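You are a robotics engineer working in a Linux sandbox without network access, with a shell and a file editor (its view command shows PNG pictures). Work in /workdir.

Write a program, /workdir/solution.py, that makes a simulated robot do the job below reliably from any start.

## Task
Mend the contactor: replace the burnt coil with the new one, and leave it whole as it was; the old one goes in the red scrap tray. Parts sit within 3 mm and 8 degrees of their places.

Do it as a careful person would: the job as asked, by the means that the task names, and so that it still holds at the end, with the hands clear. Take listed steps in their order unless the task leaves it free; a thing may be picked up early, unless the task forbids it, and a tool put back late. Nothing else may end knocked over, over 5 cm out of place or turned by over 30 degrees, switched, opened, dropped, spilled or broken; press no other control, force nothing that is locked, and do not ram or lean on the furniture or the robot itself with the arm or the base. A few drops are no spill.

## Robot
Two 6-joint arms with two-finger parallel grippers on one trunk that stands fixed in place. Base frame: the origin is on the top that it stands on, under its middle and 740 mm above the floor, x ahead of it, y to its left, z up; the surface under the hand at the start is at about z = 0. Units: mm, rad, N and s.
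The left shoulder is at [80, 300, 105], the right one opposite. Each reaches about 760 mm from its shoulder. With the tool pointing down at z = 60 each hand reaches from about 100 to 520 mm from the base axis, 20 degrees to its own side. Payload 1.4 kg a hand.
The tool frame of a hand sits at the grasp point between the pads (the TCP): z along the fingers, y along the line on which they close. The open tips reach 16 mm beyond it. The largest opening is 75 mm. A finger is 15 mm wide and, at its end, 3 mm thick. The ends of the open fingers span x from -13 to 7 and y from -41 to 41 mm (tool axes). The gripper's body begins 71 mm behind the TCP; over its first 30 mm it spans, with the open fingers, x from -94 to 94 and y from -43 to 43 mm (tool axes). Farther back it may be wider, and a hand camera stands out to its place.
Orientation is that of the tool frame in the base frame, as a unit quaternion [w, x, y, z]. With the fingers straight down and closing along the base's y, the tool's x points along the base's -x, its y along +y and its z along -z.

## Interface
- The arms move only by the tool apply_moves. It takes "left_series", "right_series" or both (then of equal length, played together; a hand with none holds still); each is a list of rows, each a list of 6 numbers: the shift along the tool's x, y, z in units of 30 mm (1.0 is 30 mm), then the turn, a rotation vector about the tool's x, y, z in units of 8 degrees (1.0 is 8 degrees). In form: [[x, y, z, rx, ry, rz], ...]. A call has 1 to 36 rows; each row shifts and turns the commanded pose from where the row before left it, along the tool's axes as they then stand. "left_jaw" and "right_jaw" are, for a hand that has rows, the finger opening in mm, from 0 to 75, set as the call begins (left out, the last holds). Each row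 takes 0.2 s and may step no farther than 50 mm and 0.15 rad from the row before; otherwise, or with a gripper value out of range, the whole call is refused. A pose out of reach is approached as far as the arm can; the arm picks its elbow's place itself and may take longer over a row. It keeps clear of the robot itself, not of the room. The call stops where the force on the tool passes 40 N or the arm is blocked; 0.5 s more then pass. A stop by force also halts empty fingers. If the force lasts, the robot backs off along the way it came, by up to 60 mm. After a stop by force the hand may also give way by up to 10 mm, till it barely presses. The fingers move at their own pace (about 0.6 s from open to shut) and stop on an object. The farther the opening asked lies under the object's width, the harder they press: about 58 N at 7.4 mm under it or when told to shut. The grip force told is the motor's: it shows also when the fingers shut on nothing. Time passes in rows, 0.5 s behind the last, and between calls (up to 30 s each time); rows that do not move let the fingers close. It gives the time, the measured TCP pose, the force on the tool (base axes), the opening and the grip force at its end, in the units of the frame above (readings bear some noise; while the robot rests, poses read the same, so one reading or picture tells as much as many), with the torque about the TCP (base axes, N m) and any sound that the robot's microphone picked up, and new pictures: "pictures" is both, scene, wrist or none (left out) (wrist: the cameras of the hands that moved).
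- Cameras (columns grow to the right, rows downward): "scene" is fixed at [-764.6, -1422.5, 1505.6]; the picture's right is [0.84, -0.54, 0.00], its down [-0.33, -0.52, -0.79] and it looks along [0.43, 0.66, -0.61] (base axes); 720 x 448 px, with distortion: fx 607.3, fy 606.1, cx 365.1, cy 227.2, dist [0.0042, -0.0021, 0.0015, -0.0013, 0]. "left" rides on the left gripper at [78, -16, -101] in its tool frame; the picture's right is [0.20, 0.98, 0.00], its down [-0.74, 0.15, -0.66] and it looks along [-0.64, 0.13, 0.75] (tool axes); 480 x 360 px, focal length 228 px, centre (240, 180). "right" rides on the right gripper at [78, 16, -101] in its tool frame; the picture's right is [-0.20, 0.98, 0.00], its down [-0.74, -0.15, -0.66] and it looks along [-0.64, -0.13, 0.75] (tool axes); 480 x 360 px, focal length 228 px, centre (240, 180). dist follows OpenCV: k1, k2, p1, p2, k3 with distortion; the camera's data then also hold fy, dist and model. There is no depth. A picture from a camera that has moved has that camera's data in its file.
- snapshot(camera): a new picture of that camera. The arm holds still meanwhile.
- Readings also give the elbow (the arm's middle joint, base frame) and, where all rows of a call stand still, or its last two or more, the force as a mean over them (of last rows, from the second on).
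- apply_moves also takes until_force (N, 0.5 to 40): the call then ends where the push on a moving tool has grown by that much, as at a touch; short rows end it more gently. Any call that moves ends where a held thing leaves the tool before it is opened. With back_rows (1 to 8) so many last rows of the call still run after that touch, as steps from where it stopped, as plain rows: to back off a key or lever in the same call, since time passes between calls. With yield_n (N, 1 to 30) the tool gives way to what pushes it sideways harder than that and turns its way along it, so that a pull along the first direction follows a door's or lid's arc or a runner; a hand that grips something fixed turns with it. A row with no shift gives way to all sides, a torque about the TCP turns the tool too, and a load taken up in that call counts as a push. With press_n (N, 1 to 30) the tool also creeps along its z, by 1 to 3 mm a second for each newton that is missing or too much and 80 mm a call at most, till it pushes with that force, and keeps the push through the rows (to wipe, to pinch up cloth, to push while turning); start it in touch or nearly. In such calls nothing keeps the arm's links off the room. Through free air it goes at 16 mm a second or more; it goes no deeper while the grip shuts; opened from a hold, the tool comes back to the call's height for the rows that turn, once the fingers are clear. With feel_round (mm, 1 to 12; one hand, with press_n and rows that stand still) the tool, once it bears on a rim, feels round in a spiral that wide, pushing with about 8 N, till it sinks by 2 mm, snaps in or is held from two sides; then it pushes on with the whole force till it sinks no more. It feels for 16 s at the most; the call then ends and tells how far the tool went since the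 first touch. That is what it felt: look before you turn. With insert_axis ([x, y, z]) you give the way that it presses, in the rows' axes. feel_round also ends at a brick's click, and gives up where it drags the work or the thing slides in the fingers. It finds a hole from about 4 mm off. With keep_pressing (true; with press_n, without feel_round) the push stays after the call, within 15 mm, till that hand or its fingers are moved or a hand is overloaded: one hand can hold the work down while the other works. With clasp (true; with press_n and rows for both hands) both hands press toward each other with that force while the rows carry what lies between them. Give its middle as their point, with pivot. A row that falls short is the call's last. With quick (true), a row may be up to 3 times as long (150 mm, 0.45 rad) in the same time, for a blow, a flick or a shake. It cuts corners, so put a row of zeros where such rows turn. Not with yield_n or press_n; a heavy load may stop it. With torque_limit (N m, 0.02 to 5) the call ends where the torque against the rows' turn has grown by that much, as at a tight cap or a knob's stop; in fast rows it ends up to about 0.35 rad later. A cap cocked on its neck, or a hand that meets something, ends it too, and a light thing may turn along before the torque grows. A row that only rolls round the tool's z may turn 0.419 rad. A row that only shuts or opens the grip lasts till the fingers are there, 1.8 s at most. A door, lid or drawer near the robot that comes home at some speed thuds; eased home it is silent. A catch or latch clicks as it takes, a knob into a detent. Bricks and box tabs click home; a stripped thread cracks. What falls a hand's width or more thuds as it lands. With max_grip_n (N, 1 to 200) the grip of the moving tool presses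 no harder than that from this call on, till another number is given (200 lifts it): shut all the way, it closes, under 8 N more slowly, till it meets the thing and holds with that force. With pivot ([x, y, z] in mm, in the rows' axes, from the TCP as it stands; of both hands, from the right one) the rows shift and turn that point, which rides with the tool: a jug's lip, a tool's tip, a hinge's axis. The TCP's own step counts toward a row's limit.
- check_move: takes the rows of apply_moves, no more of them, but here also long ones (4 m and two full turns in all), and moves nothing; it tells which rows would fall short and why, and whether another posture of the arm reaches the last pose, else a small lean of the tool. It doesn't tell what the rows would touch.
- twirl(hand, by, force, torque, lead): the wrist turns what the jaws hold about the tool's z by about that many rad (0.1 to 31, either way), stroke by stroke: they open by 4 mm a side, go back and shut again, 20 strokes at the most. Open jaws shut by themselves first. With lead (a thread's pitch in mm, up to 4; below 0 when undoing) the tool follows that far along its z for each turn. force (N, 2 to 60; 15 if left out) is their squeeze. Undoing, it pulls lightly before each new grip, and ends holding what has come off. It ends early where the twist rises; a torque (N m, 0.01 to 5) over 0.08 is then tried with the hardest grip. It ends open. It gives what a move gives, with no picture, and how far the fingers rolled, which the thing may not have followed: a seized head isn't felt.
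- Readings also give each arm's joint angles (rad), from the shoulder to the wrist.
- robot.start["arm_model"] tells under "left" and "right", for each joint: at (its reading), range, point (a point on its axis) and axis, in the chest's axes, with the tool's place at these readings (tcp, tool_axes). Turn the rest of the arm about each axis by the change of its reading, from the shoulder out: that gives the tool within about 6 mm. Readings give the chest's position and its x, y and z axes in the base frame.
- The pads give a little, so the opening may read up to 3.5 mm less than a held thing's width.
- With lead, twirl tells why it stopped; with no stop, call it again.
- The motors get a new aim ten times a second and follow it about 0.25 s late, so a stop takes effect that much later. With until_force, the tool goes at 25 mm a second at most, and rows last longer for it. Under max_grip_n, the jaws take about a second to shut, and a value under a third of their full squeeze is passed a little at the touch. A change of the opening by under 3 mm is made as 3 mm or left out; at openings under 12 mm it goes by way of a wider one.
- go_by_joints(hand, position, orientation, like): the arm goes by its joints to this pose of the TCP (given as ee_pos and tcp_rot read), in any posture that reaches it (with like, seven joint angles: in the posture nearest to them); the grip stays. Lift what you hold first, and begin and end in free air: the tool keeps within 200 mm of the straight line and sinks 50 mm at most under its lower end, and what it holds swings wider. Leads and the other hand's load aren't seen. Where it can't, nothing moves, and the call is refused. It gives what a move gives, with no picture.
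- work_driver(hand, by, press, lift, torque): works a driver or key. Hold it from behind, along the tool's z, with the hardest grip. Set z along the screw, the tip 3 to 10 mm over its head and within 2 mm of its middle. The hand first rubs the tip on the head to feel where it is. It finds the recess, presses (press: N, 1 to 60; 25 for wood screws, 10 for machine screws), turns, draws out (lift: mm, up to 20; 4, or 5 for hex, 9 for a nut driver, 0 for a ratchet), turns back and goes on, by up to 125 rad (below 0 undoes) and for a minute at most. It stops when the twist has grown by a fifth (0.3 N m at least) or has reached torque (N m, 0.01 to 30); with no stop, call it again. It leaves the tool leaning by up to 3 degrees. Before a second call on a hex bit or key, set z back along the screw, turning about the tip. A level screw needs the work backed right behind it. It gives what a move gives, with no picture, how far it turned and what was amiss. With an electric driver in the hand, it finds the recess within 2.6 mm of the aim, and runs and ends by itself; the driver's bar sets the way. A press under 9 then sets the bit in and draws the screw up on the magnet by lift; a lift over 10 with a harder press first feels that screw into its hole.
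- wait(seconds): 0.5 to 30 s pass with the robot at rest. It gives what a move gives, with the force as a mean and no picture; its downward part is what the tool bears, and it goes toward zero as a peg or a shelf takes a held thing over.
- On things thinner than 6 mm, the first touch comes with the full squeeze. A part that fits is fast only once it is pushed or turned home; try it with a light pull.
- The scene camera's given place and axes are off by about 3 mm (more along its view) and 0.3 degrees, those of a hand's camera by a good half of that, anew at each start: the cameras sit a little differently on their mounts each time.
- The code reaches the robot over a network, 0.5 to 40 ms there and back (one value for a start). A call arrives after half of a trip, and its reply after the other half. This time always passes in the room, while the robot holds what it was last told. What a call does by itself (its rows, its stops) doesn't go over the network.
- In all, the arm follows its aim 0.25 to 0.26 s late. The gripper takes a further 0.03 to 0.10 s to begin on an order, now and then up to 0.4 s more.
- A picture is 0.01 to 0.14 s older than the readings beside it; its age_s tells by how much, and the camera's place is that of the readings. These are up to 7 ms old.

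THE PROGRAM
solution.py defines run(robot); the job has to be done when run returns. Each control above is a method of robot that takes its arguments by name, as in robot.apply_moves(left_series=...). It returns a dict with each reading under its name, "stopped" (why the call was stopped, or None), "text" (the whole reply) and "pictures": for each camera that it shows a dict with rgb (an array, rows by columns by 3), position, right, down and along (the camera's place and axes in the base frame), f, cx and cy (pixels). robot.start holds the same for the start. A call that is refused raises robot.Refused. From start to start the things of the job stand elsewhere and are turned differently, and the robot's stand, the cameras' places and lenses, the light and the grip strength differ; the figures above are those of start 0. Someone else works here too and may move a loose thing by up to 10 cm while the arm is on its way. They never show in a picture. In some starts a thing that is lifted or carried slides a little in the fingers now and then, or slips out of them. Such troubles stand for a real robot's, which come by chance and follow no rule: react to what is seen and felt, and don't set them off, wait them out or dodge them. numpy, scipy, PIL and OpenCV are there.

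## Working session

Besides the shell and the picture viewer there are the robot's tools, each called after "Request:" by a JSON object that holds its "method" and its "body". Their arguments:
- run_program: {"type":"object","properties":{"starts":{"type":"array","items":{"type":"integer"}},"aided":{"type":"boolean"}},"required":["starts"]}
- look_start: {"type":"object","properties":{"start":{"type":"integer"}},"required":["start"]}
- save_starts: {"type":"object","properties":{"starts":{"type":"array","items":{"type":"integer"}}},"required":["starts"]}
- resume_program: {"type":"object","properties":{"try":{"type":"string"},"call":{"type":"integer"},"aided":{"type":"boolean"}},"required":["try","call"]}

Start 0 reads:
time: 0.0
left_ee_pos: [395.7, 295.3, 121.6]
left_tcp_rot: [-0.005, 0.0, 1.0, -0.004]
left_force: [0.0, -0.5, 0.1]
left_ft_torque: [0.0, 0.02, -0.01]
left_grip_width: 75.0
left_finger_force: 0.1
left_joint angles: [0.01, 0.431, 0.0, 1.314, 1.407, 1.564, 0.01]
left_elbow: [190.1, 298.9, 345.0]
right_ee_pos: [394.2, -295.6, 124.6]
right_tcp_rot: [-0.013, 0.002, 1.0, 0.004]
right_force: [0.4, 0.2, -0.1]
right_ft_torque: [-0.01, -0.01, 0.02]
right_grip_width: 75.0
right_finger_force: 0.2
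right_joint angles: [0.009, 0.442, 0.0, 1.288, 1.436, 1.564, 0.01]
right_elbow: [193.1, -298.9, 344.0]
chest position: [-0.0, -0.2, 104.9]
chest axes: [[1.0, 0.0, 0.0], [0.0, 1.0, 0.0], [0.0, 0.0, 1.0]]
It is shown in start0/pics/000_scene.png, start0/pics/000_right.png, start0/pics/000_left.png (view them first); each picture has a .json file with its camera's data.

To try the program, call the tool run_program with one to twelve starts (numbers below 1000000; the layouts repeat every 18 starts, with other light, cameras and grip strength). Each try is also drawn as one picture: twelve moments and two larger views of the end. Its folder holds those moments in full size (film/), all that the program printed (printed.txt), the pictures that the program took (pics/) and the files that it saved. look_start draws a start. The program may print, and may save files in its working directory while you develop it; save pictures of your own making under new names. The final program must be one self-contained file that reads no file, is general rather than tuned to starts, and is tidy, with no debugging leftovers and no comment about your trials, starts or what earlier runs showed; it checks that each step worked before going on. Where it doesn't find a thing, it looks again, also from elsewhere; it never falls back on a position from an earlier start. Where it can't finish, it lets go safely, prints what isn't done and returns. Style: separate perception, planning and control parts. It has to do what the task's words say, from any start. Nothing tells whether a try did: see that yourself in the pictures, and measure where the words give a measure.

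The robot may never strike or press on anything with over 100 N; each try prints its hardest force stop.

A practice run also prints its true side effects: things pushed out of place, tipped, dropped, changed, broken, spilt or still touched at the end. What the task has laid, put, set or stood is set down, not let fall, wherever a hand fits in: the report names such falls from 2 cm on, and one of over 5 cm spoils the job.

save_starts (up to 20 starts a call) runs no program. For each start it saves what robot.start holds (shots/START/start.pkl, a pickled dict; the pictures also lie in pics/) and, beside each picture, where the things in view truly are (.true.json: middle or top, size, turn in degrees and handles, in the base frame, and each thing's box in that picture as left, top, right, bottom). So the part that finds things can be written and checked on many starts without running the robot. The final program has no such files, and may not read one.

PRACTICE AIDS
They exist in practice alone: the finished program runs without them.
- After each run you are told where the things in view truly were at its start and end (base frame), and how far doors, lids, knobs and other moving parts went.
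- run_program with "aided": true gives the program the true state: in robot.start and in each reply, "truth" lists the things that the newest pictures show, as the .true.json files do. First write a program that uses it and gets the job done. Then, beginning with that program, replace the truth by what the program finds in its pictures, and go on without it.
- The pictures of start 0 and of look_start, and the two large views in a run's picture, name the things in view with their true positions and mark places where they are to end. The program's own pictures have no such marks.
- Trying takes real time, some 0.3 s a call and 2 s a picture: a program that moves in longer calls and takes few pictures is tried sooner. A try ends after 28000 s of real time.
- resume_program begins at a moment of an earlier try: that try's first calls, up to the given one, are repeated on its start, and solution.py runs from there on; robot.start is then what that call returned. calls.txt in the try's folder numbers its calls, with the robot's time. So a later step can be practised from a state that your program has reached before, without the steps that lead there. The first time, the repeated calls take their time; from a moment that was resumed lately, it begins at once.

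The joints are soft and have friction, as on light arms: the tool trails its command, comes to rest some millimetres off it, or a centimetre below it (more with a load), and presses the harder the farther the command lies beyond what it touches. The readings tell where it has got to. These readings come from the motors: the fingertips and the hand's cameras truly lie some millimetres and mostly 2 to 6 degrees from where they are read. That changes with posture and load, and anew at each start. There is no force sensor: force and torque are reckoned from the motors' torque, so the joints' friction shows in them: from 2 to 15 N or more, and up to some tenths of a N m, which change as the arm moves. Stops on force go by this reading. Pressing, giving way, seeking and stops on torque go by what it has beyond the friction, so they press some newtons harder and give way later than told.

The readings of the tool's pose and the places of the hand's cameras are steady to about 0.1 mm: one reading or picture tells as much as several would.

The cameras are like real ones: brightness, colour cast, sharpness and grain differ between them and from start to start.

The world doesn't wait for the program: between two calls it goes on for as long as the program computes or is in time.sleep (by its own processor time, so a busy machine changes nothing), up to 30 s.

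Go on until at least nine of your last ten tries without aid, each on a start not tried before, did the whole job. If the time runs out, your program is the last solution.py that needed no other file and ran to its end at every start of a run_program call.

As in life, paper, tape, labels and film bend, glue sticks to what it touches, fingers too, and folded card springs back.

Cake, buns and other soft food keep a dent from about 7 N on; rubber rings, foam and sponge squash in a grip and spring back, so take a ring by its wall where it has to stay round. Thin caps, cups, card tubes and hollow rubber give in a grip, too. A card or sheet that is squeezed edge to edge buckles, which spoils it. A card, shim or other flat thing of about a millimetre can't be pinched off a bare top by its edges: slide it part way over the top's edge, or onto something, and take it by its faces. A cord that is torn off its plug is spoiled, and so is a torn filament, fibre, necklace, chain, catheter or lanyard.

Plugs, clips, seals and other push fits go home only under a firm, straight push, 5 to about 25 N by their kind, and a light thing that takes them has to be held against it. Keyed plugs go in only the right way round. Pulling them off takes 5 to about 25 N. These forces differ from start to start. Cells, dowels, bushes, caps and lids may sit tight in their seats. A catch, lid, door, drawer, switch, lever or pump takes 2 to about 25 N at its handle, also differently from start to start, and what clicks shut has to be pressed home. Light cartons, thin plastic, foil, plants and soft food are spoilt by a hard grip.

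```bash
cd /workdir; ls -laR . | head -50; cat start0/pics/*.json; nproc; python3 -V
```

```text
.:
total 16
drwxr-xr-x  4 agent agent 4096 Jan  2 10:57 .
drwxr-xr-x 22 root  root  4096 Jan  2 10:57 ..
drwxr-xr-x  2 agent agent 4096 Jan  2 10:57 pics
drwxr-xr-x  3 agent agent 4096 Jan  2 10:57 start0

./pics:
total 8
drwxr-xr-x 2 agent agent 4096 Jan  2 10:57 .
drwxr-xr-x 4 agent agent 4096 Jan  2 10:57 ..

./start0:
total 12
drwxr-xr-x 3 agent agent 4096 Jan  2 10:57 .
drwxr-xr-x 4 agent agent 4096 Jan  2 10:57 ..
drwxr-xr-x 2 agent agent 4096 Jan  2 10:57 pics

./start0/pics:
total 1112
drwxr-xr-x 2 agent agent   4096 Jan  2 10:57 .
drwxr-xr-x 3 agent agent   4096 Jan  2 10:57 ..
-rw-r--r-- 1 agent agent    195 Jan  1  1970 000_left.json
-rw-r--r-- 1 agent agent 211134 Jan  1  1970 000_left.png
-rw-r--r-- 1 agent agent    197 Jan  1  1970 000_right.json
-rw-r--r-- 1 agent agent 236908 Jan  1  1970 000_right.png
-rw-r--r-- 1 agent agent    275 Jan  1  1970 000_scene.json
-rw-r--r-- 1 agent agent 665801 Jan  1  1970 000_scene.png
{"position": [319.1, 280.7, 224.0], "right": [-0.2015, 0.9794, -0.0048], "down": [0.7454, 0.1566, 0.648], "along": [0.6355, 0.1269, -0.7616], "f": 227.8, "cx": 240.0, "cy": 180.0, "age_s": 0.032}{"position": [319.3, -280.6, 227.8], "right": [0.2073, 0.9783, 0.0017], "down": [0.7539, -0.1608, 0.6371], "along": [0.6234, -0.1308, -0.7708], "f": 227.8, "cx": 240.0, "cy": 180.0, "age_s": 0.031}{"position": [-764.6, -1422.5, 1505.6], "right": [0.8387, -0.5445, 0.0], "down": [-0.3343, -0.515, -0.7893], "along": [0.4298, 0.662, -0.614], "f": 607.3, "cx": 365.1, "cy": 227.2, "fy": 606.1, "dist": [0.0042, -0.0021, 0.0015, -0.0013, 0], "model": "radial", "age_s": 0.028}2
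Python 3.13.15
```

View /workdir/start0/pics/000_scene.png

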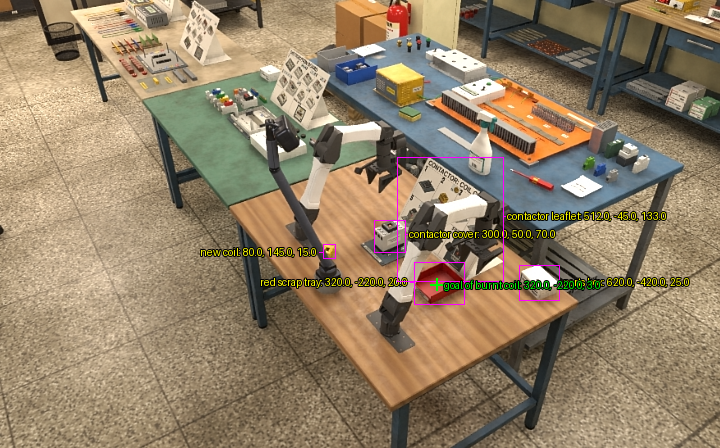

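View /workdir/start0/pics/000_right.png

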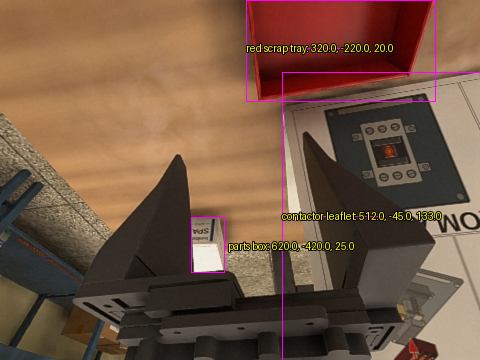

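View /workdir/start0/pics/000_left.png

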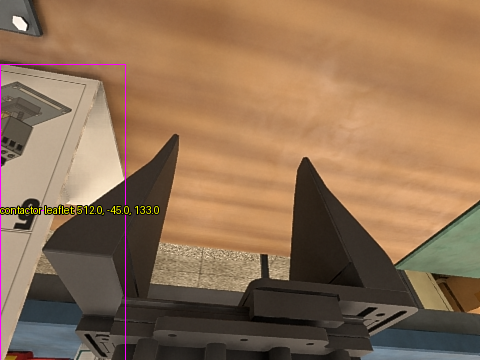

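Request:
{"method": "save_starts", "body": {"starts": [0,1,2,3,4,5,6,7,8,9,10,11,12,13,14,15,16,17]}}

```text
shots/0: start.pkl, pics/000_scene.true.json, pics/000_right.true.json, pics/000_left.true.json
shots/1: start.pkl, pics/000_scene.true.json, pics/000_right.true.json, pics/000_left.true.json
shots/2: start.pkl, pics/000_scene.true.json, pics/000_right.true.json, pics/000_left.true.json
shots/3: start.pkl, pics/000_scene.true.json, pics/000_right.true.json, pics/000_left.true.json
shots/4: start.pkl, pics/000_scene.true.json, pics/000_right.true.json, pics/000_left.true.json
shots/5: start.pkl, pics/000_scene.true.json, pics/000_right.true.json, pics/000_left.true.json
shots/6: start.pkl, pics/000_scene.true.json, pics/000_right.true.json, pics/000_left.true.json
shots/7: start.pkl, pics/000_scene.true.json, pics/000_right.true.json, pics/000_left.true.json
shots/8: start.pkl, pics/000_scene.true.json, pics/000_right.true.json, pics/000_left.true.json
shots/9: start.pkl, pics/000_scene.true.json, pics/000_right.true.json, pics/000_left.true.json
shots/10: start.pkl, pics/000_scene.true.json, pics/000_right.true.json, pics/000_left.true.json
shots/11: start.pkl, pics/000_scene.true.json, pics/000_right.true.json, pics/000_left.true.json
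shots/12: start.pkl, pics/000_scene.true.json, pics/000_right.true.json, pics/000_left.true.json
shots/13: start.pkl, pics/000_scene.true.json, pics/000_right.true.json, pics/000_left.true.json
shots/14: start.pkl, pics/000_scene.true.json, pics/000_right.true.json, pics/000_left.true.json
shots/15: start.pkl, pics/000_scene.true.json, pics/000_right.true.json, pics/000_left.true.json
shots/16: start.pkl, pics/000_scene.true.json, pics/000_right.true.json, pics/000_left.true.json
shots/17: start.pkl, pics/000_scene.true.json, pics/000_right.true.json, pics/000_left.true.json
```

```bash
cd /workdir; ls -R shots | head -40; cat shots/0/pics/*.true.json; ls pics
```

```text
shots:
0
1
10
11
12
13
14
15
16
17
2
3
4
5
6
7
8
9

shots/0:
pics
start.pkl

shots/0/pics:
000_left.json
000_left.png
000_left.true.json
000_right.json
000_right.png
000_right.true.json
000_scene.json
000_scene.png
000_scene.true.json

shots/1:
pics
start.pkl

shots/1/pics:
{"time_s": 0.0, "things": [{"name": "new coil", "centre": [80.0, 145.0, 15.0], "size": [46.0, 38.0, 30.0], "yaw": 36.0, "tilt": 0, "foot_top_z": [0.0, 30.0]}, {"name": "contactor cover", "centre": [300.0, 50.0, 70.0], "size": [58.0, 100.0, 88.0], "yaw": -90.0, "tilt": 0, "foot_top_z": [26.0, 114.0]}, {"name": "red scrap tray", "top": [320.0, -220.0, 3.0], "size": [112.0, 142.0], "yaw": -90.0}, {"name": "red scrap tray", "centre": [320.0, -220.0, 20.0], "size": [120.0, 150.0, 40.0], "yaw": -90.0, "tilt": 0, "foot_top_z": [0.0, 40.0]}, {"name": "contactor leaflet", "centre": [512.0, -45.0, 133.0], "size": [420.0, 193.0, 265.0], "yaw": -89.0, "tilt": 0, "foot_top_z": [0.0, 265.0], "box": [0, 64, 125, 360]}, {"name": "parts box", "centre": [620.0, -420.0, 25.0], "size": [110.0, 80.0, 50.0], "yaw": -96.0, "tilt": 0, "foot_top_z": [0.0,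 50.0]}]}{"time_s": 0.0, "things": [{"name": "new coil", "centre": [80.0, 145.0, 15.0], "size": [46.0, 38.0, 30.0], "yaw": 36.0, "tilt": 0, "foot_top_z": [0.0, 30.0]}, {"name": "contactor cover", "centre": [300.0, 50.0, 70.0], "size": [58.0, 100.0, 88.0], "yaw": -90.0, "tilt": 0, "foot_top_z": [26.0, 114.0]}, {"name": "red scrap tray", "top": [320.0, -220.0, 3.0], "size": [112.0, 142.0], "yaw": -90.0}, {"name": "red scrap tray", "centre": [320.0, -220.0, 20.0], "size": [120.0, 150.0, 40.0], "yaw": -90.0, "tilt": 0, "foot_top_z": [0.0, 40.0], "box": [246, 0, 435, 101]}, {"name": "contactor leaflet", "centre": [512.0, -45.0, 133.0], "size": [420.0, 193.0, 265.0], "yaw": -89.0, "tilt": 0, "foot_top_z": [0.0, 265.0], "box": [282, 72, 480, 360]}, {"name": "parts box", "centre": [620.0, -420.0, 25.0], "size": [110.0, 80.0, 50.0], "yaw": -96.0, "tilt": 0, "foot_top_z": [0.0, 50.0], "box": [191, 217, 224, 272]}]}{"time_s": 0.0, "things": [{"name": "new coil", "centre": [80.0, 145.0, 15.0], "size": [46.0, 38.0, 30.0], "yaw": 36.0, "tilt": 0, "foot_top_z": [0.0, 30.0], "box": [323, 244, 335, 258]}, {"name": "contactor cover", "centre": [300.0, 50.0, 70.0], "size": [58.0, 100.0, 88.0], "yaw": -90.0, "tilt": 0, "foot_top_z": [26.0, 114.0], "box": [374, 220, 405, 252]}, {"name": "red scrap tray", "top": [320.0, -220.0, 3.0], "size": [112.0, 142.0], "yaw": -90.0}, {"name": "red scrap tray", "centre": [320.0, -220.0, 20.0], "size": [120.0, 150.0, 40.0], "yaw": -90.0, "tilt": 0, "foot_top_z": [0.0, 40.0], "box": [414, 262, 464, 304]}, {"name": "contactor leaflet", "centre": [512.0, -45.0, 133.0], "size": [420.0, 193.0, 265.0], "yaw": -89.0, "tilt": 0, "foot_top_z": [0.0, 265.0], "box": [397, 157, 503, 281]}, {"name": "parts box", "centre": [620.0, -420.0, 25.0], "size": [110.0, 80.0, 50.0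], "yaw": -96.0, "tilt": 0, "foot_top_z": [0.0, 50.0], "box": [519, 265, 559, 300]}]}
```

```bash
cd /workdir; cat > /tmp/a.py <<'E'
import json,pickle,numpy as np
from PIL import Image
for s in range(18):
    t=json.load(open(f'shots/{s}/pics/000_scene.true.json'))
    d=pickle.load(open(f'shots/{s}/start.pkl','rb'))
    print(s, d['left_ee_pos'], d['right_ee_pos'], np.round(d['pictures']['scene']['position']))
    for th in t['things']:
        if 'centre' in th: print('   ',th['name'],th['centre'],th['size'],th['yaw'],th.get('box'))
d=pickle.load(open(f'shots/0/start.pkl','rb'))
for k,v in d.items():
    if k!='pictures': print(k,v)
print({k:v for k,v in d['pictures']['scene'].items() if k!='rgb'})
ims=[Image.open(f'shots/{s}/pics/000_scene.png') for s in range(18)]
for k in range(3):
    W=Image.new('RGB',(1440,448*3))
    for i in range(6): W.paste(ims[k*6+i],((i%2)*720,(i//2)*448))
    W.save(f'/tmp/m{k}.png')
E
python3 /tmp/a.py
```

```text
0 [395.7, 295.3, 121.6] [394.2, -295.6, 124.6] [ -765. -1422.  1506.]
    new coil [80.0, 145.0, 15.0] [46.0, 38.0, 30.0] 36.0 [323, 244, 335, 258]
    contactor cover [300.0, 50.0, 70.0] [58.0, 100.0, 88.0] -90.0 [374, 220, 405, 252]
    red scrap tray [320.0, -220.0, 20.0] [120.0, 150.0, 40.0] -90.0 [414, 262, 464, 304]
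    contactor leaflet [512.0, -45.0, 133.0] [420.0, 193.0, 265.0] -89.0 [397, 157, 503, 281]
    parts box [620.0, -420.0, 25.0] [110.0, 80.0, 50.0] -96.0 [519, 265, 559, 300]
1 [396.5, 295.6, 120.9] [396.8, -295.3, 123.8] [-327.  745. 1442.]
    new coil [299.0, 238.0, 15.0] [46.0, 38.0, 30.0] -8.0 [284, 311, 303, 329]
    contactor cover [300.0, 50.0, 70.0] [58.0, 100.0, 88.0] -90.0 [319, 236, 361, 284]
    red scrap tray [320.0, -220.0, 20.0] [120.0, 150.0, 40.0] -90.0 [361, 179, 425, 235]
    contactor leaflet [544.0, 97.0, 133.0] [420.0, 193.0, 265.0] -91.0 [176, 126, 338, 305]
    parts box [620.0, -420.0, 25.0] [110.0, 80.0, 50.0] -96.0 [336, 109, 367, 143]
2 [396.4, 295.6, 126.0] [397.7, -295.3, 128.1] [-315. -386.  817.]
    new coil [165.0, 163.0, 15.0] [46.0, 38.0, 30.0] 65.0 [292, 289, 322, 324]
    contactor cover [350.0, 100.0, 70.0] [58.0, 100.0, 88.0] -90.0 [372, 215, 432, 285]
    red scrap tray [370.0, -170.0, 20.0] [120.0, 150.0, 40.0] -90.0 [478, 285, 563, 388]
    contactor leaflet [580.0, 220.0, 133.0] [420.0, 193.0, 265.0] -96.0 [327, 45, 538, 261]
    parts box [670.0, -370.0, 25.0] [110.0, 80.0, 50.0] -96.0 [683, 255, 733, 328]
3 [396.5, 295.0, 121.1] [396.0, -295.4, 123.8] [ 16. -18. 997.]
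    new coil [231.0, 180.0, 15.0] [46.0, 38.0, 30.0] -43.0 [229, 217, 268, 255]
    contact carrier [300.0, 50.0, 91.0] [36.0, 68.0, 40.0] -90.0 [321, 178, 331, 187]
    contactor cover [300.0, 50.0, 70.0] [58.0, 100.0, 88.0] -90.0 [305, 153, 347, 226]
    red scrap tray [320.0, -220.0, 20.0] [120.0, 150.0, 40.0] -90.0 [452, 146, 528, 240]
    parts box [620.0, -420.0, 25.0] [110.0, 80.0, 50.0] -96.0 None
    contactor leaflet [535.0, -32.0, 133.0] [420.0, 193.0, 265.0] -86.0 [242, -2, 526, 131]
4 [397.4, 294.9, 114.7] [396.6, -295.5, 124.1] [-195.  335.  871.]
    new coil [272.0, 71.0, 15.0] [46.0, 38.0, 30.0] 152.0 [256, 319, 287, 359]
    contact carrier [250.0, -100.0, 91.0] [36.0, 68.0, 40.0] -90.0 [349, 246, 358, 253]
    contactor cover [250.0, -100.0, 70.0] [58.0, 100.0, 88.0] -90.0 [320, 228, 388, 307]
    red scrap tray [270.0, -370.0, 20.0] [120.0, 150.0, 40.0] -90.0 [394, 155, 482, 238]
    contactor leaflet [497.0, -126.0, 133.0] [420.0, 193.0, 265.0] -89.0 [123, 46, 382, 302]
    parts box [570.0, -570.0, 25.0] [110.0, 80.0, 50.0] -96.0 [369, 60, 425, 108]
5 [395.6, 296.2, 120.6] [395.6, -295.3, 123.9] [-267.  445.  758.]
    new coil [231.0, -16.0, 15.0] [46.0, 38.0, 30.0] 168.0 [294, 324, 330, 364]
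    contactor cover [300.0, -150.0, 70.0] [58.0, 100.0, 88.0] -90.0 [301, 228, 367, 299]
    red scrap tray [320.0, -420.0, 20.0] [120.0, 150.0, 40.0] -90.0 [369, 179, 459, 245]
    contactor leaflet [529.0, -67.0, 133.0] [420.0, 193.0, 265.0] -84.0 [64, 88, 324, 349]
    parts box [620.0, -620.0, 25.0] [110.0, 80.0, 50.0] -96.0 [343, 110, 392, 142]
6 [393.0, 295.4, 122.2] [395.9, -295.8, 123.7] [-110.  350.  864.]
    new coil [230.0, 217.0, 15.0] [46.0, 38.0, 30.0] -135.0 [251, 340, 281, 369]
    contact carrier [300.0, 50.0, 91.0] [36.0, 68.0, 40.0] -90.0 [297, 236, 306, 244]
    contactor cover [300.0, 50.0, 70.0] [58.0, 100.0, 88.0] -90.0 [271, 217, 336, 290]
    red scrap tray [320.0, -220.0, 20.0] [120.0, 150.0, 40.0] -90.0 [345, 138, 437, 218]
    parts box [620.0, -420.0, 25.0] [110.0, 80.0, 50.0] -96.0 [322, 46, 366, 93]
    contactor leaflet [543.0, 8.0, 133.0] [420.0, 193.0, 265.0] -84.0 [85, 22, 336, 271]
7 [397.0, 295.2, 127.4] [304.4, -295.9, 126.5] [-353.  491.  794.]
    new coil [20.0, 88.0, 15.0] [46.0, 38.0, 30.0] -23.0 [373, 339, 409, 381]
    contact carrier [200.0, -50.0, 91.0] [36.0, 68.0, 40.0] -90.0 [370, 213, 377, 218]
    contactor cover [200.0, -50.0, 70.0] [58.0, 100.0, 88.0] -90.0 [341, 199, 407, 273]
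    red scrap tray [220.0, -320.0, 20.0] [120.0, 150.0, 40.0] -90.0 [414, 149, 499, 222]
    contactor leaflet [461.0, -98.0, 133.0] [420.0, 193.0, 265.0] -93.0 [170, 26, 408, 254]
    parts box [520.0, -520.0, 25.0] [110.0, 80.0, 50.0] -96.0 [396, 80, 448, 113]
    spray bottle [730.0, 50.0, 255.0] [111.0, 58.0, 270.0] 90.0 [107, -2, 181, 117]
    duct cover [820.0, 300.0, 123.0] [240.0, 44.0, 6.0] 90.0 [-4, 130, 35, 156]
8 [303.8, 295.9, 122.3] [395.3, -295.0, 124.3] [-409.  -71.  738.]
    new coil [114.0, -54.0, 15.0] [46.0, 38.0, 30.0] 103.0 [313, 335, 351, 376]
    contact carrier [247.0, -106.0, 91.0] [36.0, 68.0, 40.0] -45.0 [359, 240, 368, 246]
    contactor cover [247.0, -106.0, 70.0] [58.0, 100.0, 88.0] -45.0 [326, 224, 401, 307]
    red scrap tray [453.0, -283.0, 20.0] [120.0, 150.0, 40.0] -45.0 [401, 160, 502, 240]
    spray bottle [552.0, 339.0, 255.0] [111.0, 58.0, 270.0] 135.0 [42, -2, 138, 142]
    duct cover [438.0, 580.0, 123.0] [240.0, 44.0, 6.0] 135.0 None
    contactor leaflet [467.0, 36.0, 133.0] [420.0, 193.0, 265.0] -43.0 [133, 28, 391, 284]Traceback (most recent call last):
  File "/tmp/a.py", line 8, in <module>
    if 'centre' in th: print('   ',th['name'],th['centre'],th['size'],th['yaw'],th.get('box'))
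                                                           ~~^^^^^^^^
KeyError: 'size'
```

View /tmp/m0.png

```text
The path /tmp/m0.png does not exist. Please provide a valid path.
```

```bash
cd /workdir; sed -i "s/th\['size'\],th\['yaw'\]/th.get('size'),th.get('yaw')/; s/range(18):$/range(8,18):/" /tmp/a.py; python3 /tmp/a.py
```

```text
8 [303.8, 295.9, 122.3] [395.3, -295.0, 124.3] [-409.  -71.  738.]
    new coil [114.0, -54.0, 15.0] [46.0, 38.0, 30.0] 103.0 [313, 335, 351, 376]
    contact carrier [247.0, -106.0, 91.0] [36.0, 68.0, 40.0] -45.0 [359, 240, 368, 246]
    contactor cover [247.0, -106.0, 70.0] [58.0, 100.0, 88.0] -45.0 [326, 224, 401, 307]
    red scrap tray [453.0, -283.0, 20.0] [120.0, 150.0, 40.0] -45.0 [401, 160, 502, 240]
    spray bottle [552.0, 339.0, 255.0] [111.0, 58.0, 270.0] 135.0 [42, -2, 138, 142]
    duct cover [438.0, 580.0, 123.0] [240.0, 44.0, 6.0] 135.0 None
    contactor leaflet [467.0, 36.0, 133.0] [420.0, 193.0, 265.0] -43.0 [133, 28, 391, 284]
    spray bottle trigger [577.0, 313.0, 345.0] None None [87, -2, 103, 22]
    parts box [806.0, -212.0, 25.0] [110.0, 80.0, 50.0] -51.0 [368, 76, 427, 124]
9 [396.0, 295.2, 120.5] [396.2, -295.7, 123.9] [ -71. -415.  845.]
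    new coil [295.0, 204.0, 15.0] [46.0, 38.0, 30.0] -98.0 [359, 190, 388, 225]
    contact carrier [300.0, 50.0, 91.0] [36.0, 68.0, 40.0] -90.0 [422, 228, 432, 235]
    contactor cover [300.0, 50.0, 70.0] [58.0, 100.0, 88.0] -90.0 [388, 211, 463, 287]
    red scrap tray [320.0, -220.0, 20.0] [120.0, 150.0, 40.0] -90.0 [469, 359, 506, 411]
    contactor leaflet [543.0, 134.0, 133.0] [420.0, 193.0, 265.0] -97.0 [413, -2, 651, 289]
    parts box [620.0, -420.0, 25.0] [110.0, 80.0, 50.0] -96.0 None
10 [398.4, 295.6, 114.2] [396.3, -295.3, 124.0] [-249. -503.  593.]
    new coil [280.0, 196.0, 15.0] [46.0, 38.0, 30.0] 151.0 [274, 251, 306, 281]
    contactor cover [300.0, 50.0, 70.0] [58.0, 100.0, 88.0] -90.0 [321, 233, 394, 312]
    red scrap tray [320.0, -220.0, 20.0] [120.0, 150.0, 40.0] -90.0 [441, 335, 582, 439]
    contactor leaflet [557.0, 70.0, 133.0] [420.0, 193.0, 265.0] -94.0 [336, 72, 571, 300]
    parts box [620.0, -420.0, 25.0] [110.0, 80.0, 50.0] -96.0 [690, 292, 733, 360]
11 [395.8, 294.9, 128.9] [305.1, -295.8, 126.8] [-117.  494.  819.]
    new coil [302.0, 33.0, 15.0] [46.0, 38.0, 30.0] 118.0 [219, 332, 247, 368]
    contact carrier [200.0, -200.0, 91.0] [36.0, 68.0, 40.0] -90.0 [345, 230, 353, 235]
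    contactor cover [200.0, -200.0, 70.0] [58.0, 100.0, 88.0] -90.0 [315, 219, 382, 285]
    contactor leaflet [455.0, -173.0, 133.0] [420.0, 193.0, 265.0] -91.0 [77, 79, 317, 347]
    red scrap tray [220.0, -470.0, 20.0] [120.0, 150.0, 40.0] -90.0 [348, 150, 414, 212]
    parts box [520.0, -670.0, 25.0] [110.0, 80.0, 50.0] -96.0 [299, 83, 332, 123]
    duct cover [820.0, 150.0, 123.0] [240.0, 44.0, 6.0] 90.0 None
12 [396.6, 295.7, 127.0] [296.8, -243.4, 127.2] [-56. 464. 868.]
    new coil [173.0, 59.0, 15.0] [46.0, 38.0, 30.0] 49.0 [306, 326, 344, 368]
    contact carrier [200.0, -100.0, 91.0] [36.0, 68.0, 40.0] -90.0 [342, 227, 351, 233]
    contactor cover [200.0, -100.0, 70.0] [58.0, 100.0, 88.0] -90.0 [311, 213, 382, 282]
    red scrap tray [220.0, -370.0, 20.0] [120.0, 150.0, 40.0] -90.0 [344, 124, 436, 194]
    contactor leaflet [419.0, -66.0, 133.0] [420.0, 193.0, 265.0] -98.0 [55, 67, 335, 350]
    parts box [520.0, -570.0, 25.0] [110.0, 80.0, 50.0] -96.0 [270, 46, 323, 84]
    duct cover [820.0, 250.0, 123.0] [240.0, 44.0, 6.0] 90.0 None
13 [397.0, 295.1, 127.1] [398.8, -296.5, 128.9] [-162. -356.  820.]
    new coil [333.0, 207.0, 15.0] [46.0, 38.0, 30.0] -149.0 [359, 180, 387, 214]
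    contact carrier [300.0, 50.0, 91.0] [36.0, 68.0, 40.0] -90.0 [419, 219, 429, 226]
    contactor cover [300.0, 50.0, 70.0] [58.0, 100.0, 88.0] -90.0 [386, 201, 459, 282]
    red scrap tray [320.0, -220.0, 20.0] [120.0, 150.0, 40.0] -90.0 [491, 302, 572, 412]
    contactor leaflet [540.0, 126.0, 133.0] [420.0, 193.0, 265.0] -100.0 [384, -2, 633, 272]
    parts box [620.0, -420.0, 25.0] [110.0, 80.0, 50.0] -96.0 None
14 [396.1, 302.0, 123.8] [396.4, -295.8, 125.5] [-450. -147.  697.]
    new coil [55.0, -72.0, 15.0] [46.0, 38.0, 30.0] 133.0 [284, 368, 328, 416]
    contact carrier [283.0, -71.0, 91.0] [36.0, 68.0, 40.0] -45.0 [308, 235, 316, 240]
    contactor cover [283.0, -71.0, 70.0] [58.0, 100.0, 88.0] -45.0 [279, 222, 347, 299]
    red scrap tray [488.0, -247.0, 20.0] [120.0, 150.0, 40.0] -45.0 [362, 172, 456, 244]
    contactor leaflet [468.0, 84.0, 133.0] [420.0, 193.0, 265.0] -44.0 [118, 55, 351, 287]
    duct cover [474.0, 615.0, 123.0] [240.0, 44.0, 6.0] 135.0 None
    insulated screwdriver [799.0, 332.0, 133.0] [200.0, 23.0, 26.0] 147.0 [118, 67, 184, 104]
15 [395.6, 295.0, 123.8] [304.5, -295.9, 126.7] [-360.  531.  654.]
    new coil [134.0, -40.0, 15.0] [46.0, 38.0, 30.0] 139.0 [376, 327, 404, 362]
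    contactor cover [200.0, -200.0, 70.0] [58.0, 100.0, 88.0] -90.0 [390, 230, 456, 299]
    contactor leaflet [432.0, -140.0, 133.0] [420.0, 193.0, 265.0] -94.0 [182, 108, 417, 325]
    red scrap tray [220.0, -470.0, 20.0] [120.0, 150.0, 40.0] -90.0 [449, 199, 541, 250]
    parts box [520.0, -670.0, 25.0] [110.0, 80.0, 50.0] -96.0 [427, 142, 466, 179]
    duct cover [820.0, 150.0, 123.0] [240.0, 44.0, 6.0] 90.0 [1, 201, 28, 216]
16 [396.1, 295.9, 123.5] [303.9, -295.6, 126.6] [-154.  415.  876.]
    new coil [161.0, 55.0, 15.0] [46.0, 38.0, 30.0] -120.0 [295, 314, 332, 354]
    contact carrier [200.0, -100.0, 91.0] [36.0, 68.0, 40.0] -90.0 [340, 219, 348, 226]
    contactor cover [200.0, -100.0, 70.0] [58.0, 100.0, 88.0] -90.0 [308, 203, 379, 276]
    red scrap tray [220.0, -370.0, 20.0] [120.0, 150.0, 40.0] -90.0 [362, 119, 445, 197]
    contactor leaflet [461.0, -54.0, 133.0] [420.0, 193.0, 265.0] -93.0 [42, 32, 322, 319]
    parts box [520.0, -570.0, 25.0] [110.0, 80.0, 50.0] -96.0 [340, 31, 365, 68]
    duct cover [820.0, 250.0, 123.0] [240.0, 44.0, 6.0] 90.0 None
17 [304.7, 299.3, 138.8] [396.3, -295.4, 123.9] [-399.  193.  596.]
    new coil [109.0, 67.0, 15.0] [46.0, 38.0, 30.0] 179.0 [304, 363, 343, 412]
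    contact carrier [212.0, -71.0, 91.0] [36.0, 68.0, 40.0] -45.0 [391, 260, 400, 265]
    contactor cover [212.0, -71.0, 70.0] [58.0, 100.0, 88.0] -45.0 [354, 248, 434, 330]
    red scrap tray [417.0, -247.0, 20.0] [120.0, 150.0, 40.0] -45.0 [389, 190, 464, 250]
    spray bottle [516.0, 375.0, 255.0] [111.0, 58.0, 270.0] 135.0 [-4, 26, 50, 149]
    contactor leaflet [448.0, 49.0, 133.0] [420.0, 193.0, 265.0] -46.0 [137, 67, 379, 343]
    spray bottle trigger [542.0, 349.0, 345.0] None None [32, 46, 42, 53]
    duct cover [403.0, 615.0, 123.0] [240.0, 44.0, 6.0] 135.0 None
    parts box [771.0, -177.0, 25.0] [110.0, 80.0, 50.0] -51.0 [339, 126, 371, 162]
stopped None
text time: 0.0
left_ee_pos: [395.7, 295.3, 121.6]
left_tcp_rot: [-0.005, 0.0, 1.0, -0.004]
left_force: [0.0, -0.5, 0.1]
left_ft_torque: [0.0, 0.02, -0.01]
left_grip_width: 75.0
left_finger_force: 0.1
left_joint angles: [0.01, 0.431, 0.0, 1.314, 1.407, 1.564, 0.01]
left_elbow: [190.1, 298.9, 345.0]
right_ee_pos: [394.2, -295.6, 124.6]
right_tcp_rot: [-0.013, 0.002, 1.0, 0.004]
right_force: [0.4, 0.2, -0.1]
right_ft_torque: [-0.01, -0.01, 0.02]
right_grip_width: 75.0
right_finger_force: 0.2
right_joint angles: [0.009, 0.442, 0.0, 1.288, 1.436, 1.564, 0.01]
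right_elbow: [193.1, -298.9, 344.0]
chest position: [-0.0, -0.2, 104.9]
chest axes: [[1.0, 0.0, 0.0], [0.0, 1.0, 0.0], [0.0, 0.0, 1.0]]
time 0.0
left_ee_pos [395.7, 295.3, 121.6]
left_tcp_rot [-0.005, 0.0, 1.0, -0.004]
left_force [0.0, -0.5, 0.1]
left_ft_torque [0.0, 0.02, -0.01]
left_grip_width 75.0
left_finger_force 0.1
left_joint angles [0.01, 0.431, 0.0, 1.314, 1.407, 1.564, 0.01]
left_elbow [190.1, 298.9, 345.0]
right_ee_pos [394.2, -295.6, 124.6]
right_tcp_rot [-0.013, 0.002, 1.0, 0.004]
right_force [0.4, 0.2, -0.1]
right_ft_torque [-0.01, -0.01, 0.02]
right_grip_width 75.0
right_finger_force 0.2
right_joint angles [0.009, 0.442, 0.0, 1.288, 1.436, 1.564, 0.01]
right_elbow [193.1, -298.9, 344.0]
chest position [-0.0, -0.2, 104.9]
chest axes [[1.0, 0.0, 0.0], [0.0, 1.0, 0.0], [0.0, 0.0, 1.0]]
arm_model {'left': {'at': [0.00977, 0.43127, 0.0, 1.31353, 1.40726, 1.56382, 0.00995], 'range': [[-2.58309, 3.01942], [-1.53589, 2.05949], [0.0, 0.0], [0.03491, 3.05433], [-1.53589, 1.53589], [0.03491, 3.10669], [-2.05949, 2.05949]], 'point': [[60.0, 300.0, -40.9], [80.0, 299.8, 0.0], [80.0, 299.8, 0.0], [190.4, 298.7, 239.9], [442.0, 296.3, 256.5], [480.8, 295.9, 182.1], [440.9, 296.1, 147.2]], 'axis': [[0.0, 0.0, -1.0], [0.0097, 1.0, 0.0], [0.0, 0.0, 0.0], [0.0097, 1.0, 0.0], [0.0097, 1.0, 0.0], [0.9999, -0.0097, -0.0105], [0.0106, 0.0068, 0.9999]], 'slides': [False, False, False, False, False, False, False], 'tcp': [395.5, 295.2, 16.7], 'tool_axes': [[-0.9999, -0.0002, 0.0106], [-0.0003, 1.0, -0.0068], [-0.0106, -0.0068, -0.9999]]}, 'right': {'at': [0.0082, 0.44192, 0.0, 1.2884, 1.43676, 1.56347, 0.011], 'range': [[-2.58309, 3.01942], [-1.53589, 2.05949], [0.0, 0.0], [0.03491, 3.05433], [-1.53589, 1.53589], [0.03491, 3.10669], [-2.05949, 2.05949]], 'point': [[60.0, -300.0, -40.9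], [80.0, -299.8, 0.0], [80.0, -299.8, 0.0], [192.9, -298.9, 238.7], [444.3, -296.8, 259.0], [481.9, -296.5, 184.0], [441.5, -296.6, 149.7]], 'axis': [[0.0, 0.0, 1.0], [-0.0082, 1.0, 0.0], [0.0, 0.0, 0.0], [-0.0082, 1.0, 0.0], [-0.0082, 1.0, 0.0], [-0.9996, -0.0082, 0.0255], [-0.0255, 0.0072, -0.9997]], 'slides': [False, False, False, False, False, False, False], 'tcp': [394.2, -295.6, 19.9], 'tool_axes': [[-0.9997, 0.0028, 0.0255], [0.003, 1.0, 0.0071], [-0.0255, 0.0072, -0.9997]]}}
{'position': array([ -764.6, -1422.5,  1505.6]), 'right': array([ 0.8387, -0.5445,  0.    ]), 'down': array([-0.3343, -0.515 , -0.7893]), 'along': array([ 0.4298,  0.662 , -0.614 ]), 'f': 607.3, 'cx': 365.1, 'cy': 227.2, 'fy': 606.1, 'dist': array([ 0.0042, -0.0021,  0.0015, -0.0013,  0.    ]), 'model': 'radial', 'age_s': 0.028}
```

View /tmp/m0.png

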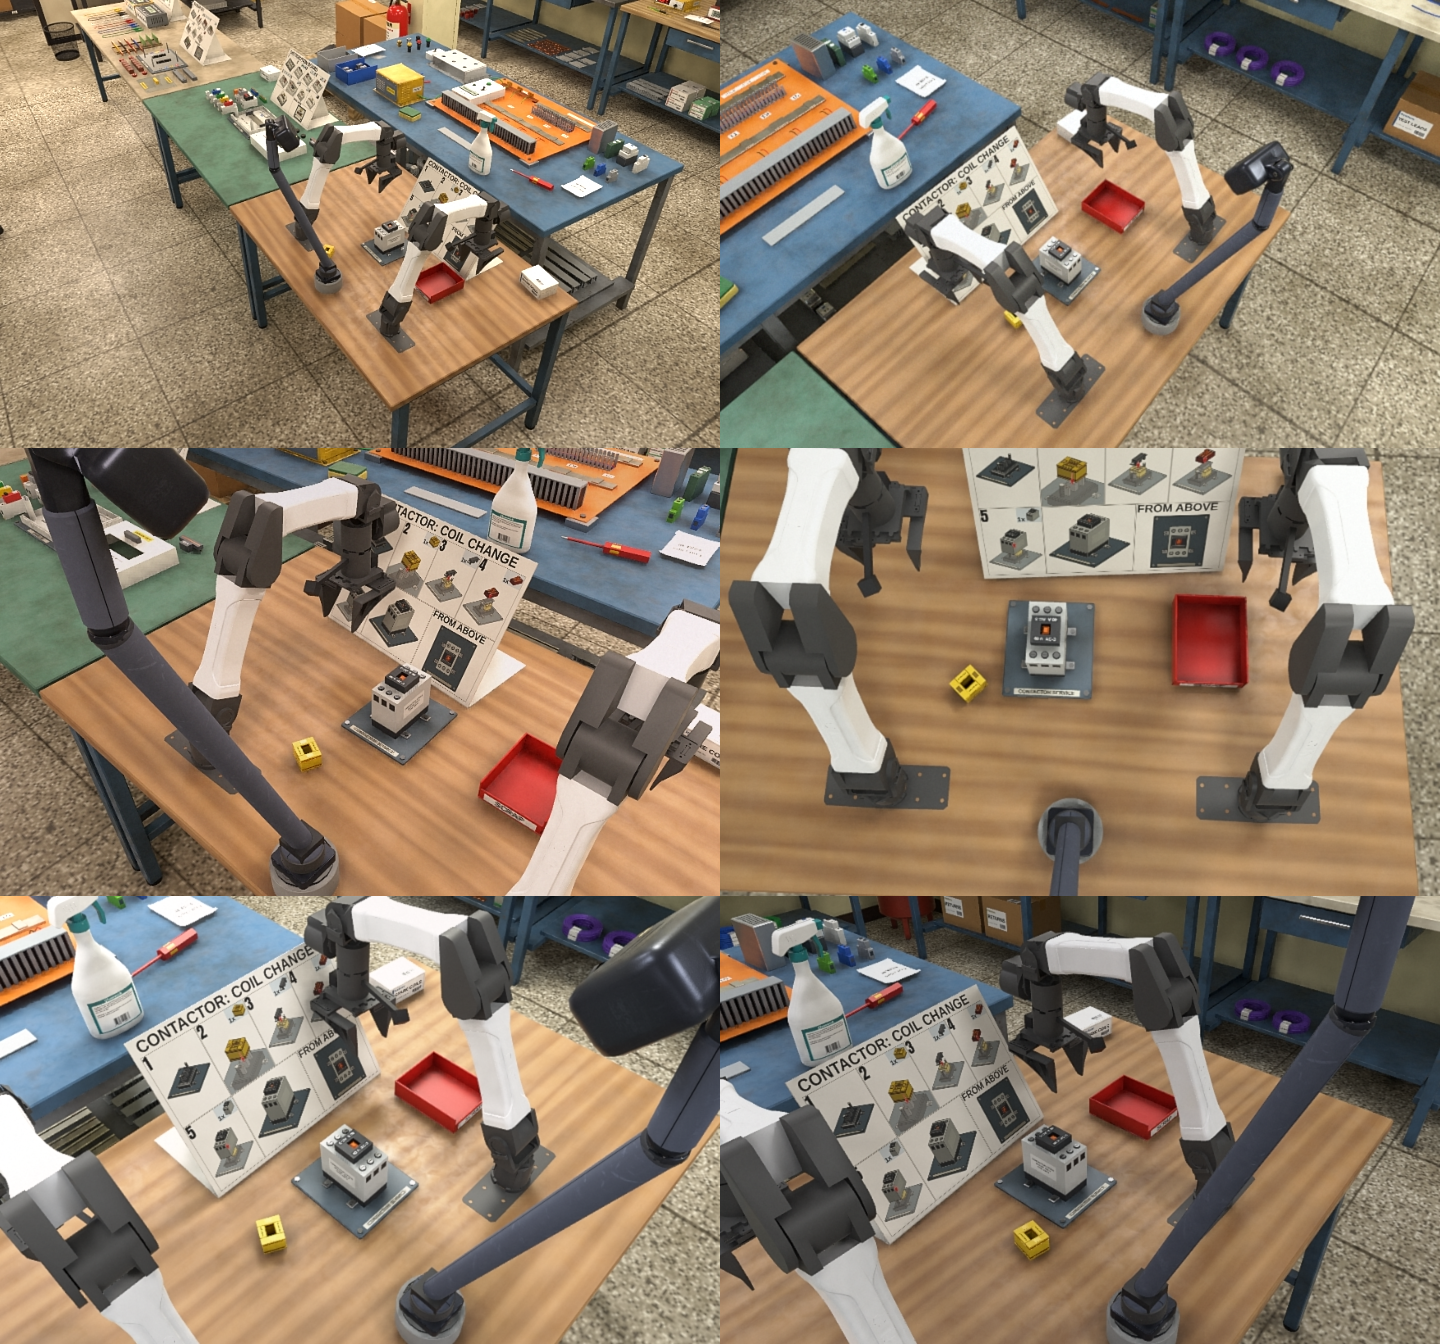

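View /tmp/m1.png

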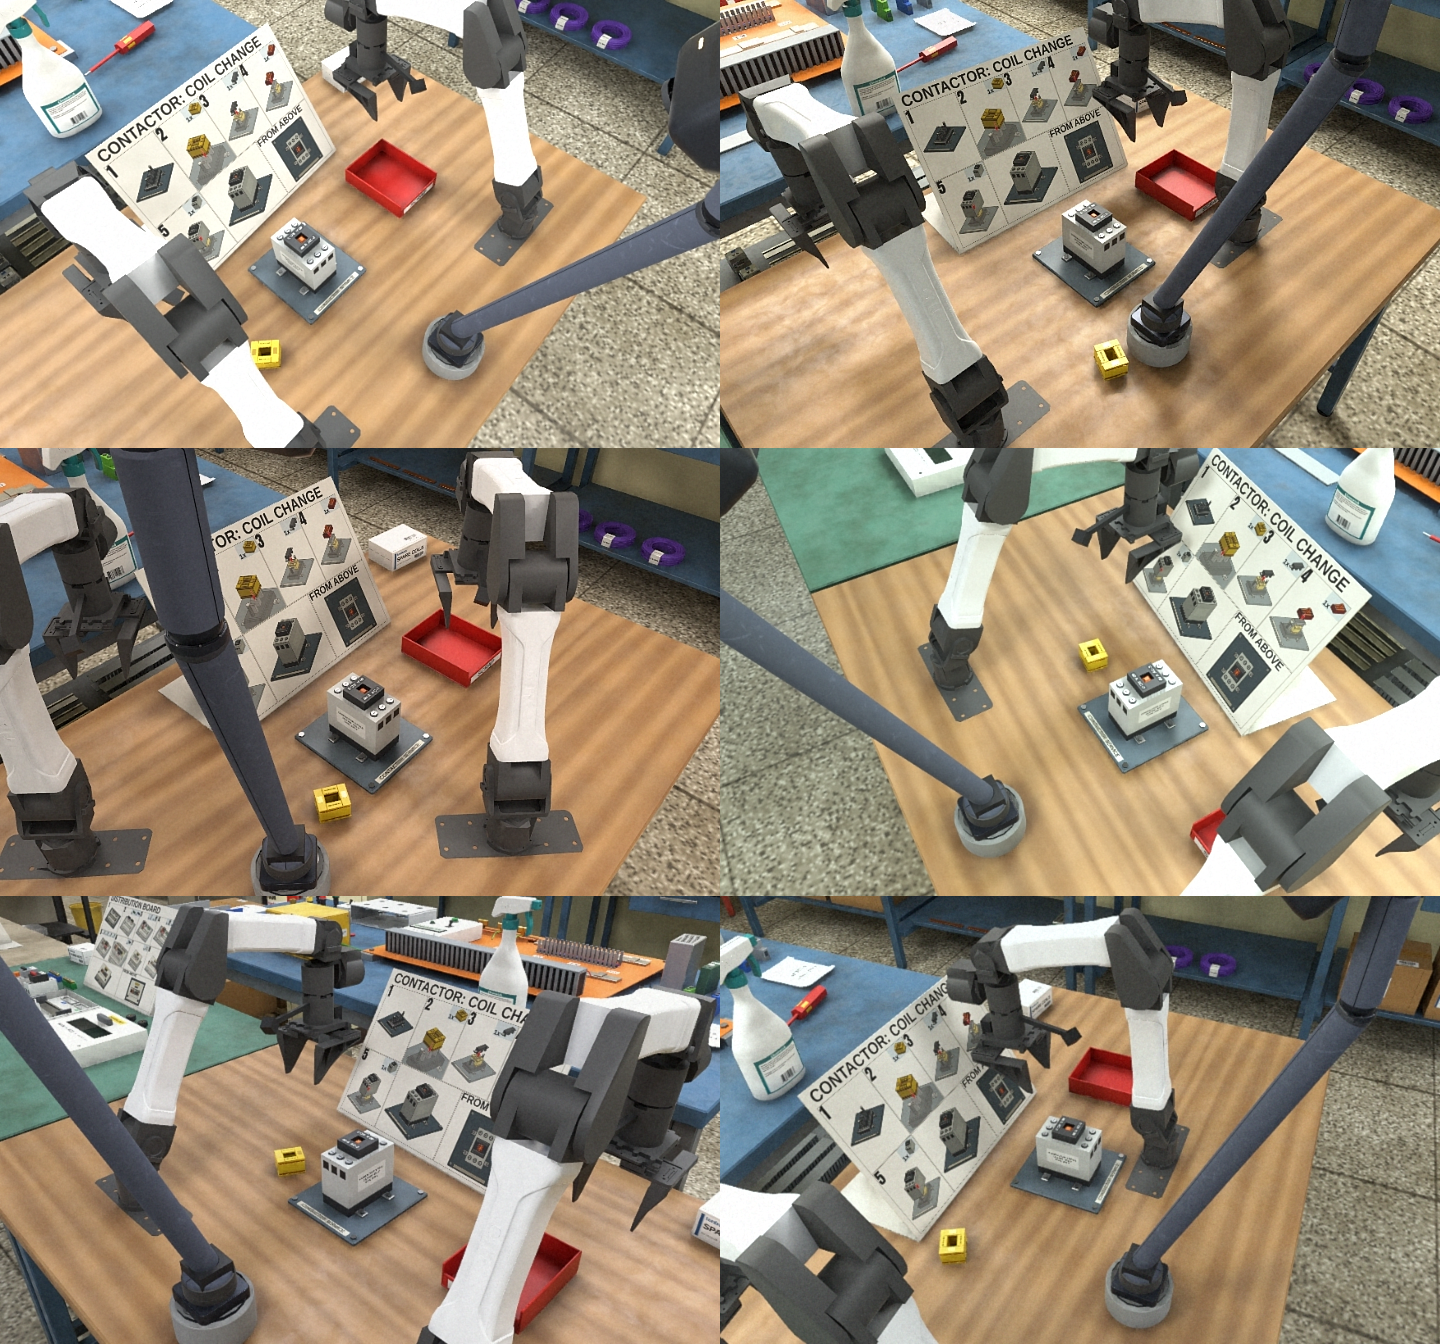

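View /tmp/m2.png

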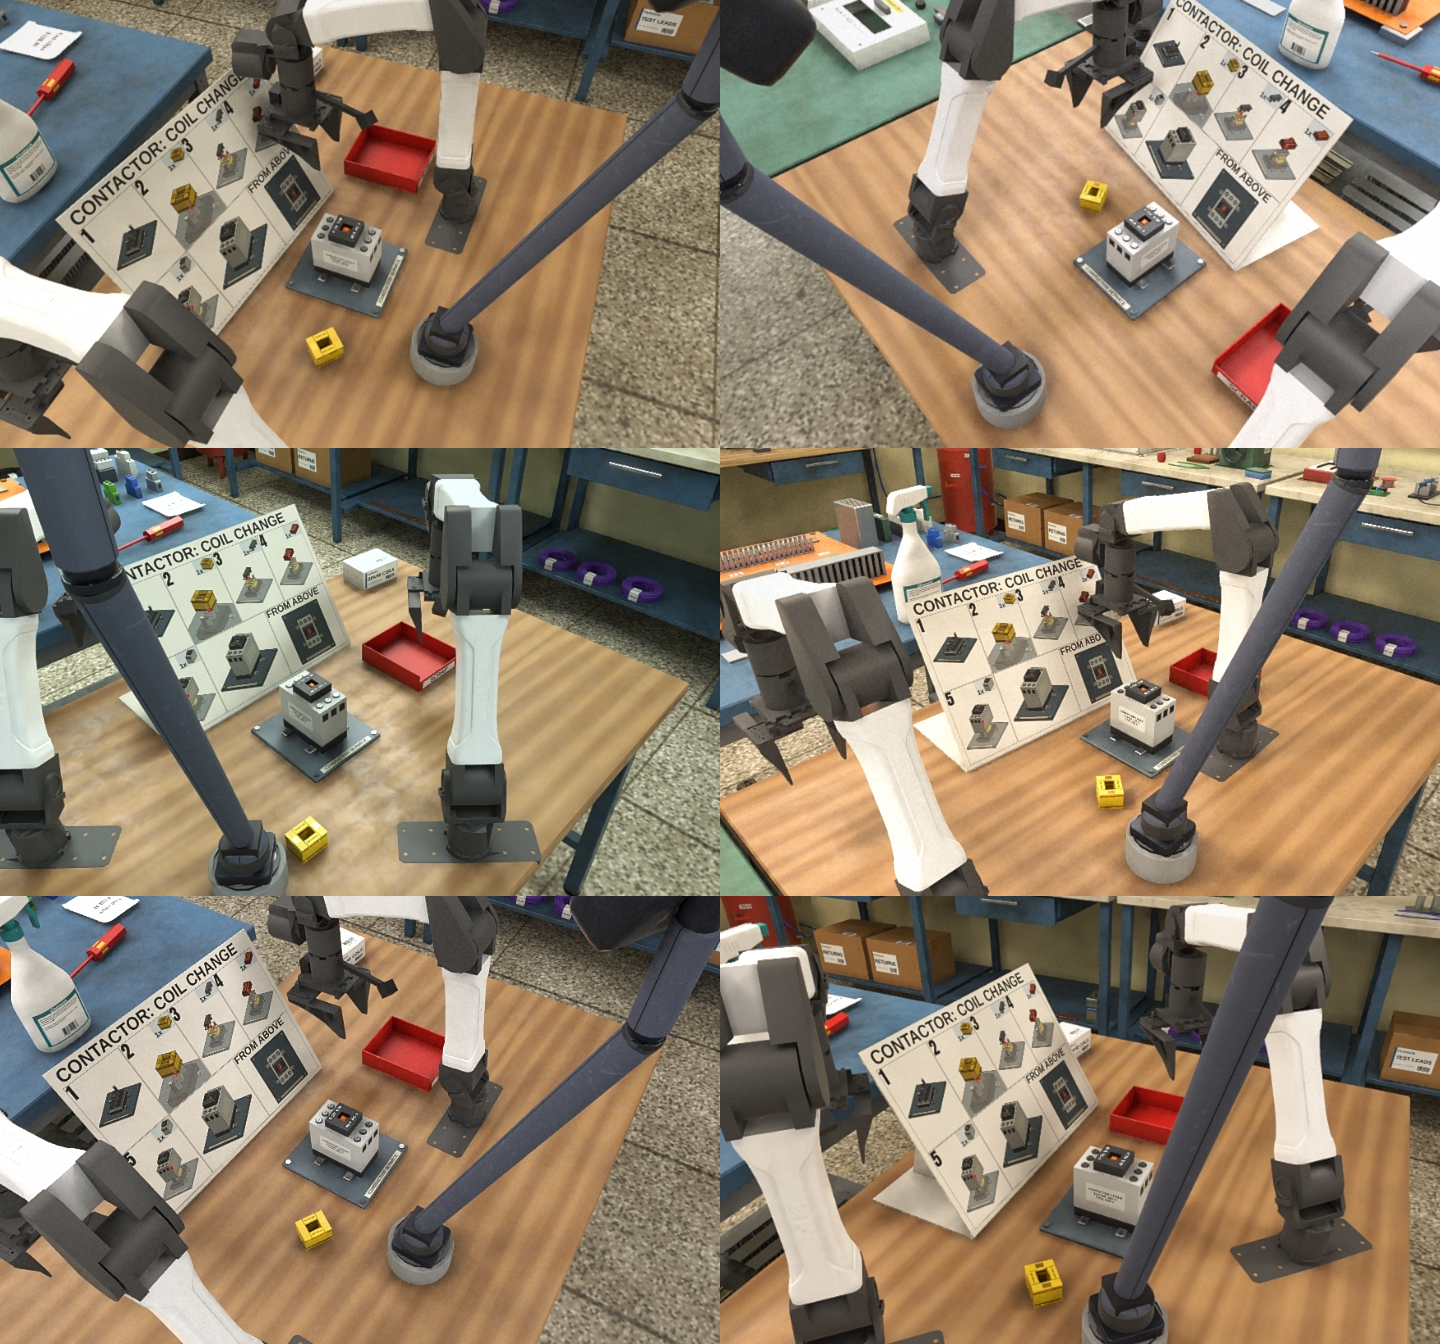

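```bash
cd /workdir; cat > /tmp/b.py <<'E'
from PIL import Image
import json
W=Image.new('RGB',(1500,1300))
im=Image.open('shots/16/pics/000_scene.png').crop((40,25,325,320)).resize((855,885),Image.LANCZOS); W.paste(im,(0,0))
im=Image.open('shots/17/pics/000_scene.png').crop((300,240,460,420)).resize((640,720),Image.LANCZOS); W.paste(im,(860,0))
im=Image.open('shots/3/pics/000_scene.png').crop((220,0,530,260)).resize((640,537),Image.LANCZOS); W.paste(im,(860,730))
im=Image.open('shots/8/pics/000_scene.png').crop((280,215,450,380)).resize((425,412),Image.LANCZOS); W.paste(im,(0,888))
im=Image.open('shots/10/pics/000_scene.png').crop((265,200,435,365)).resize((425,412),Image.LANCZOS); W.paste(im,(430,888))
W.save('/tmp/z.png')
E
python3 /tmp/b.py
```

```text
(no output)
```

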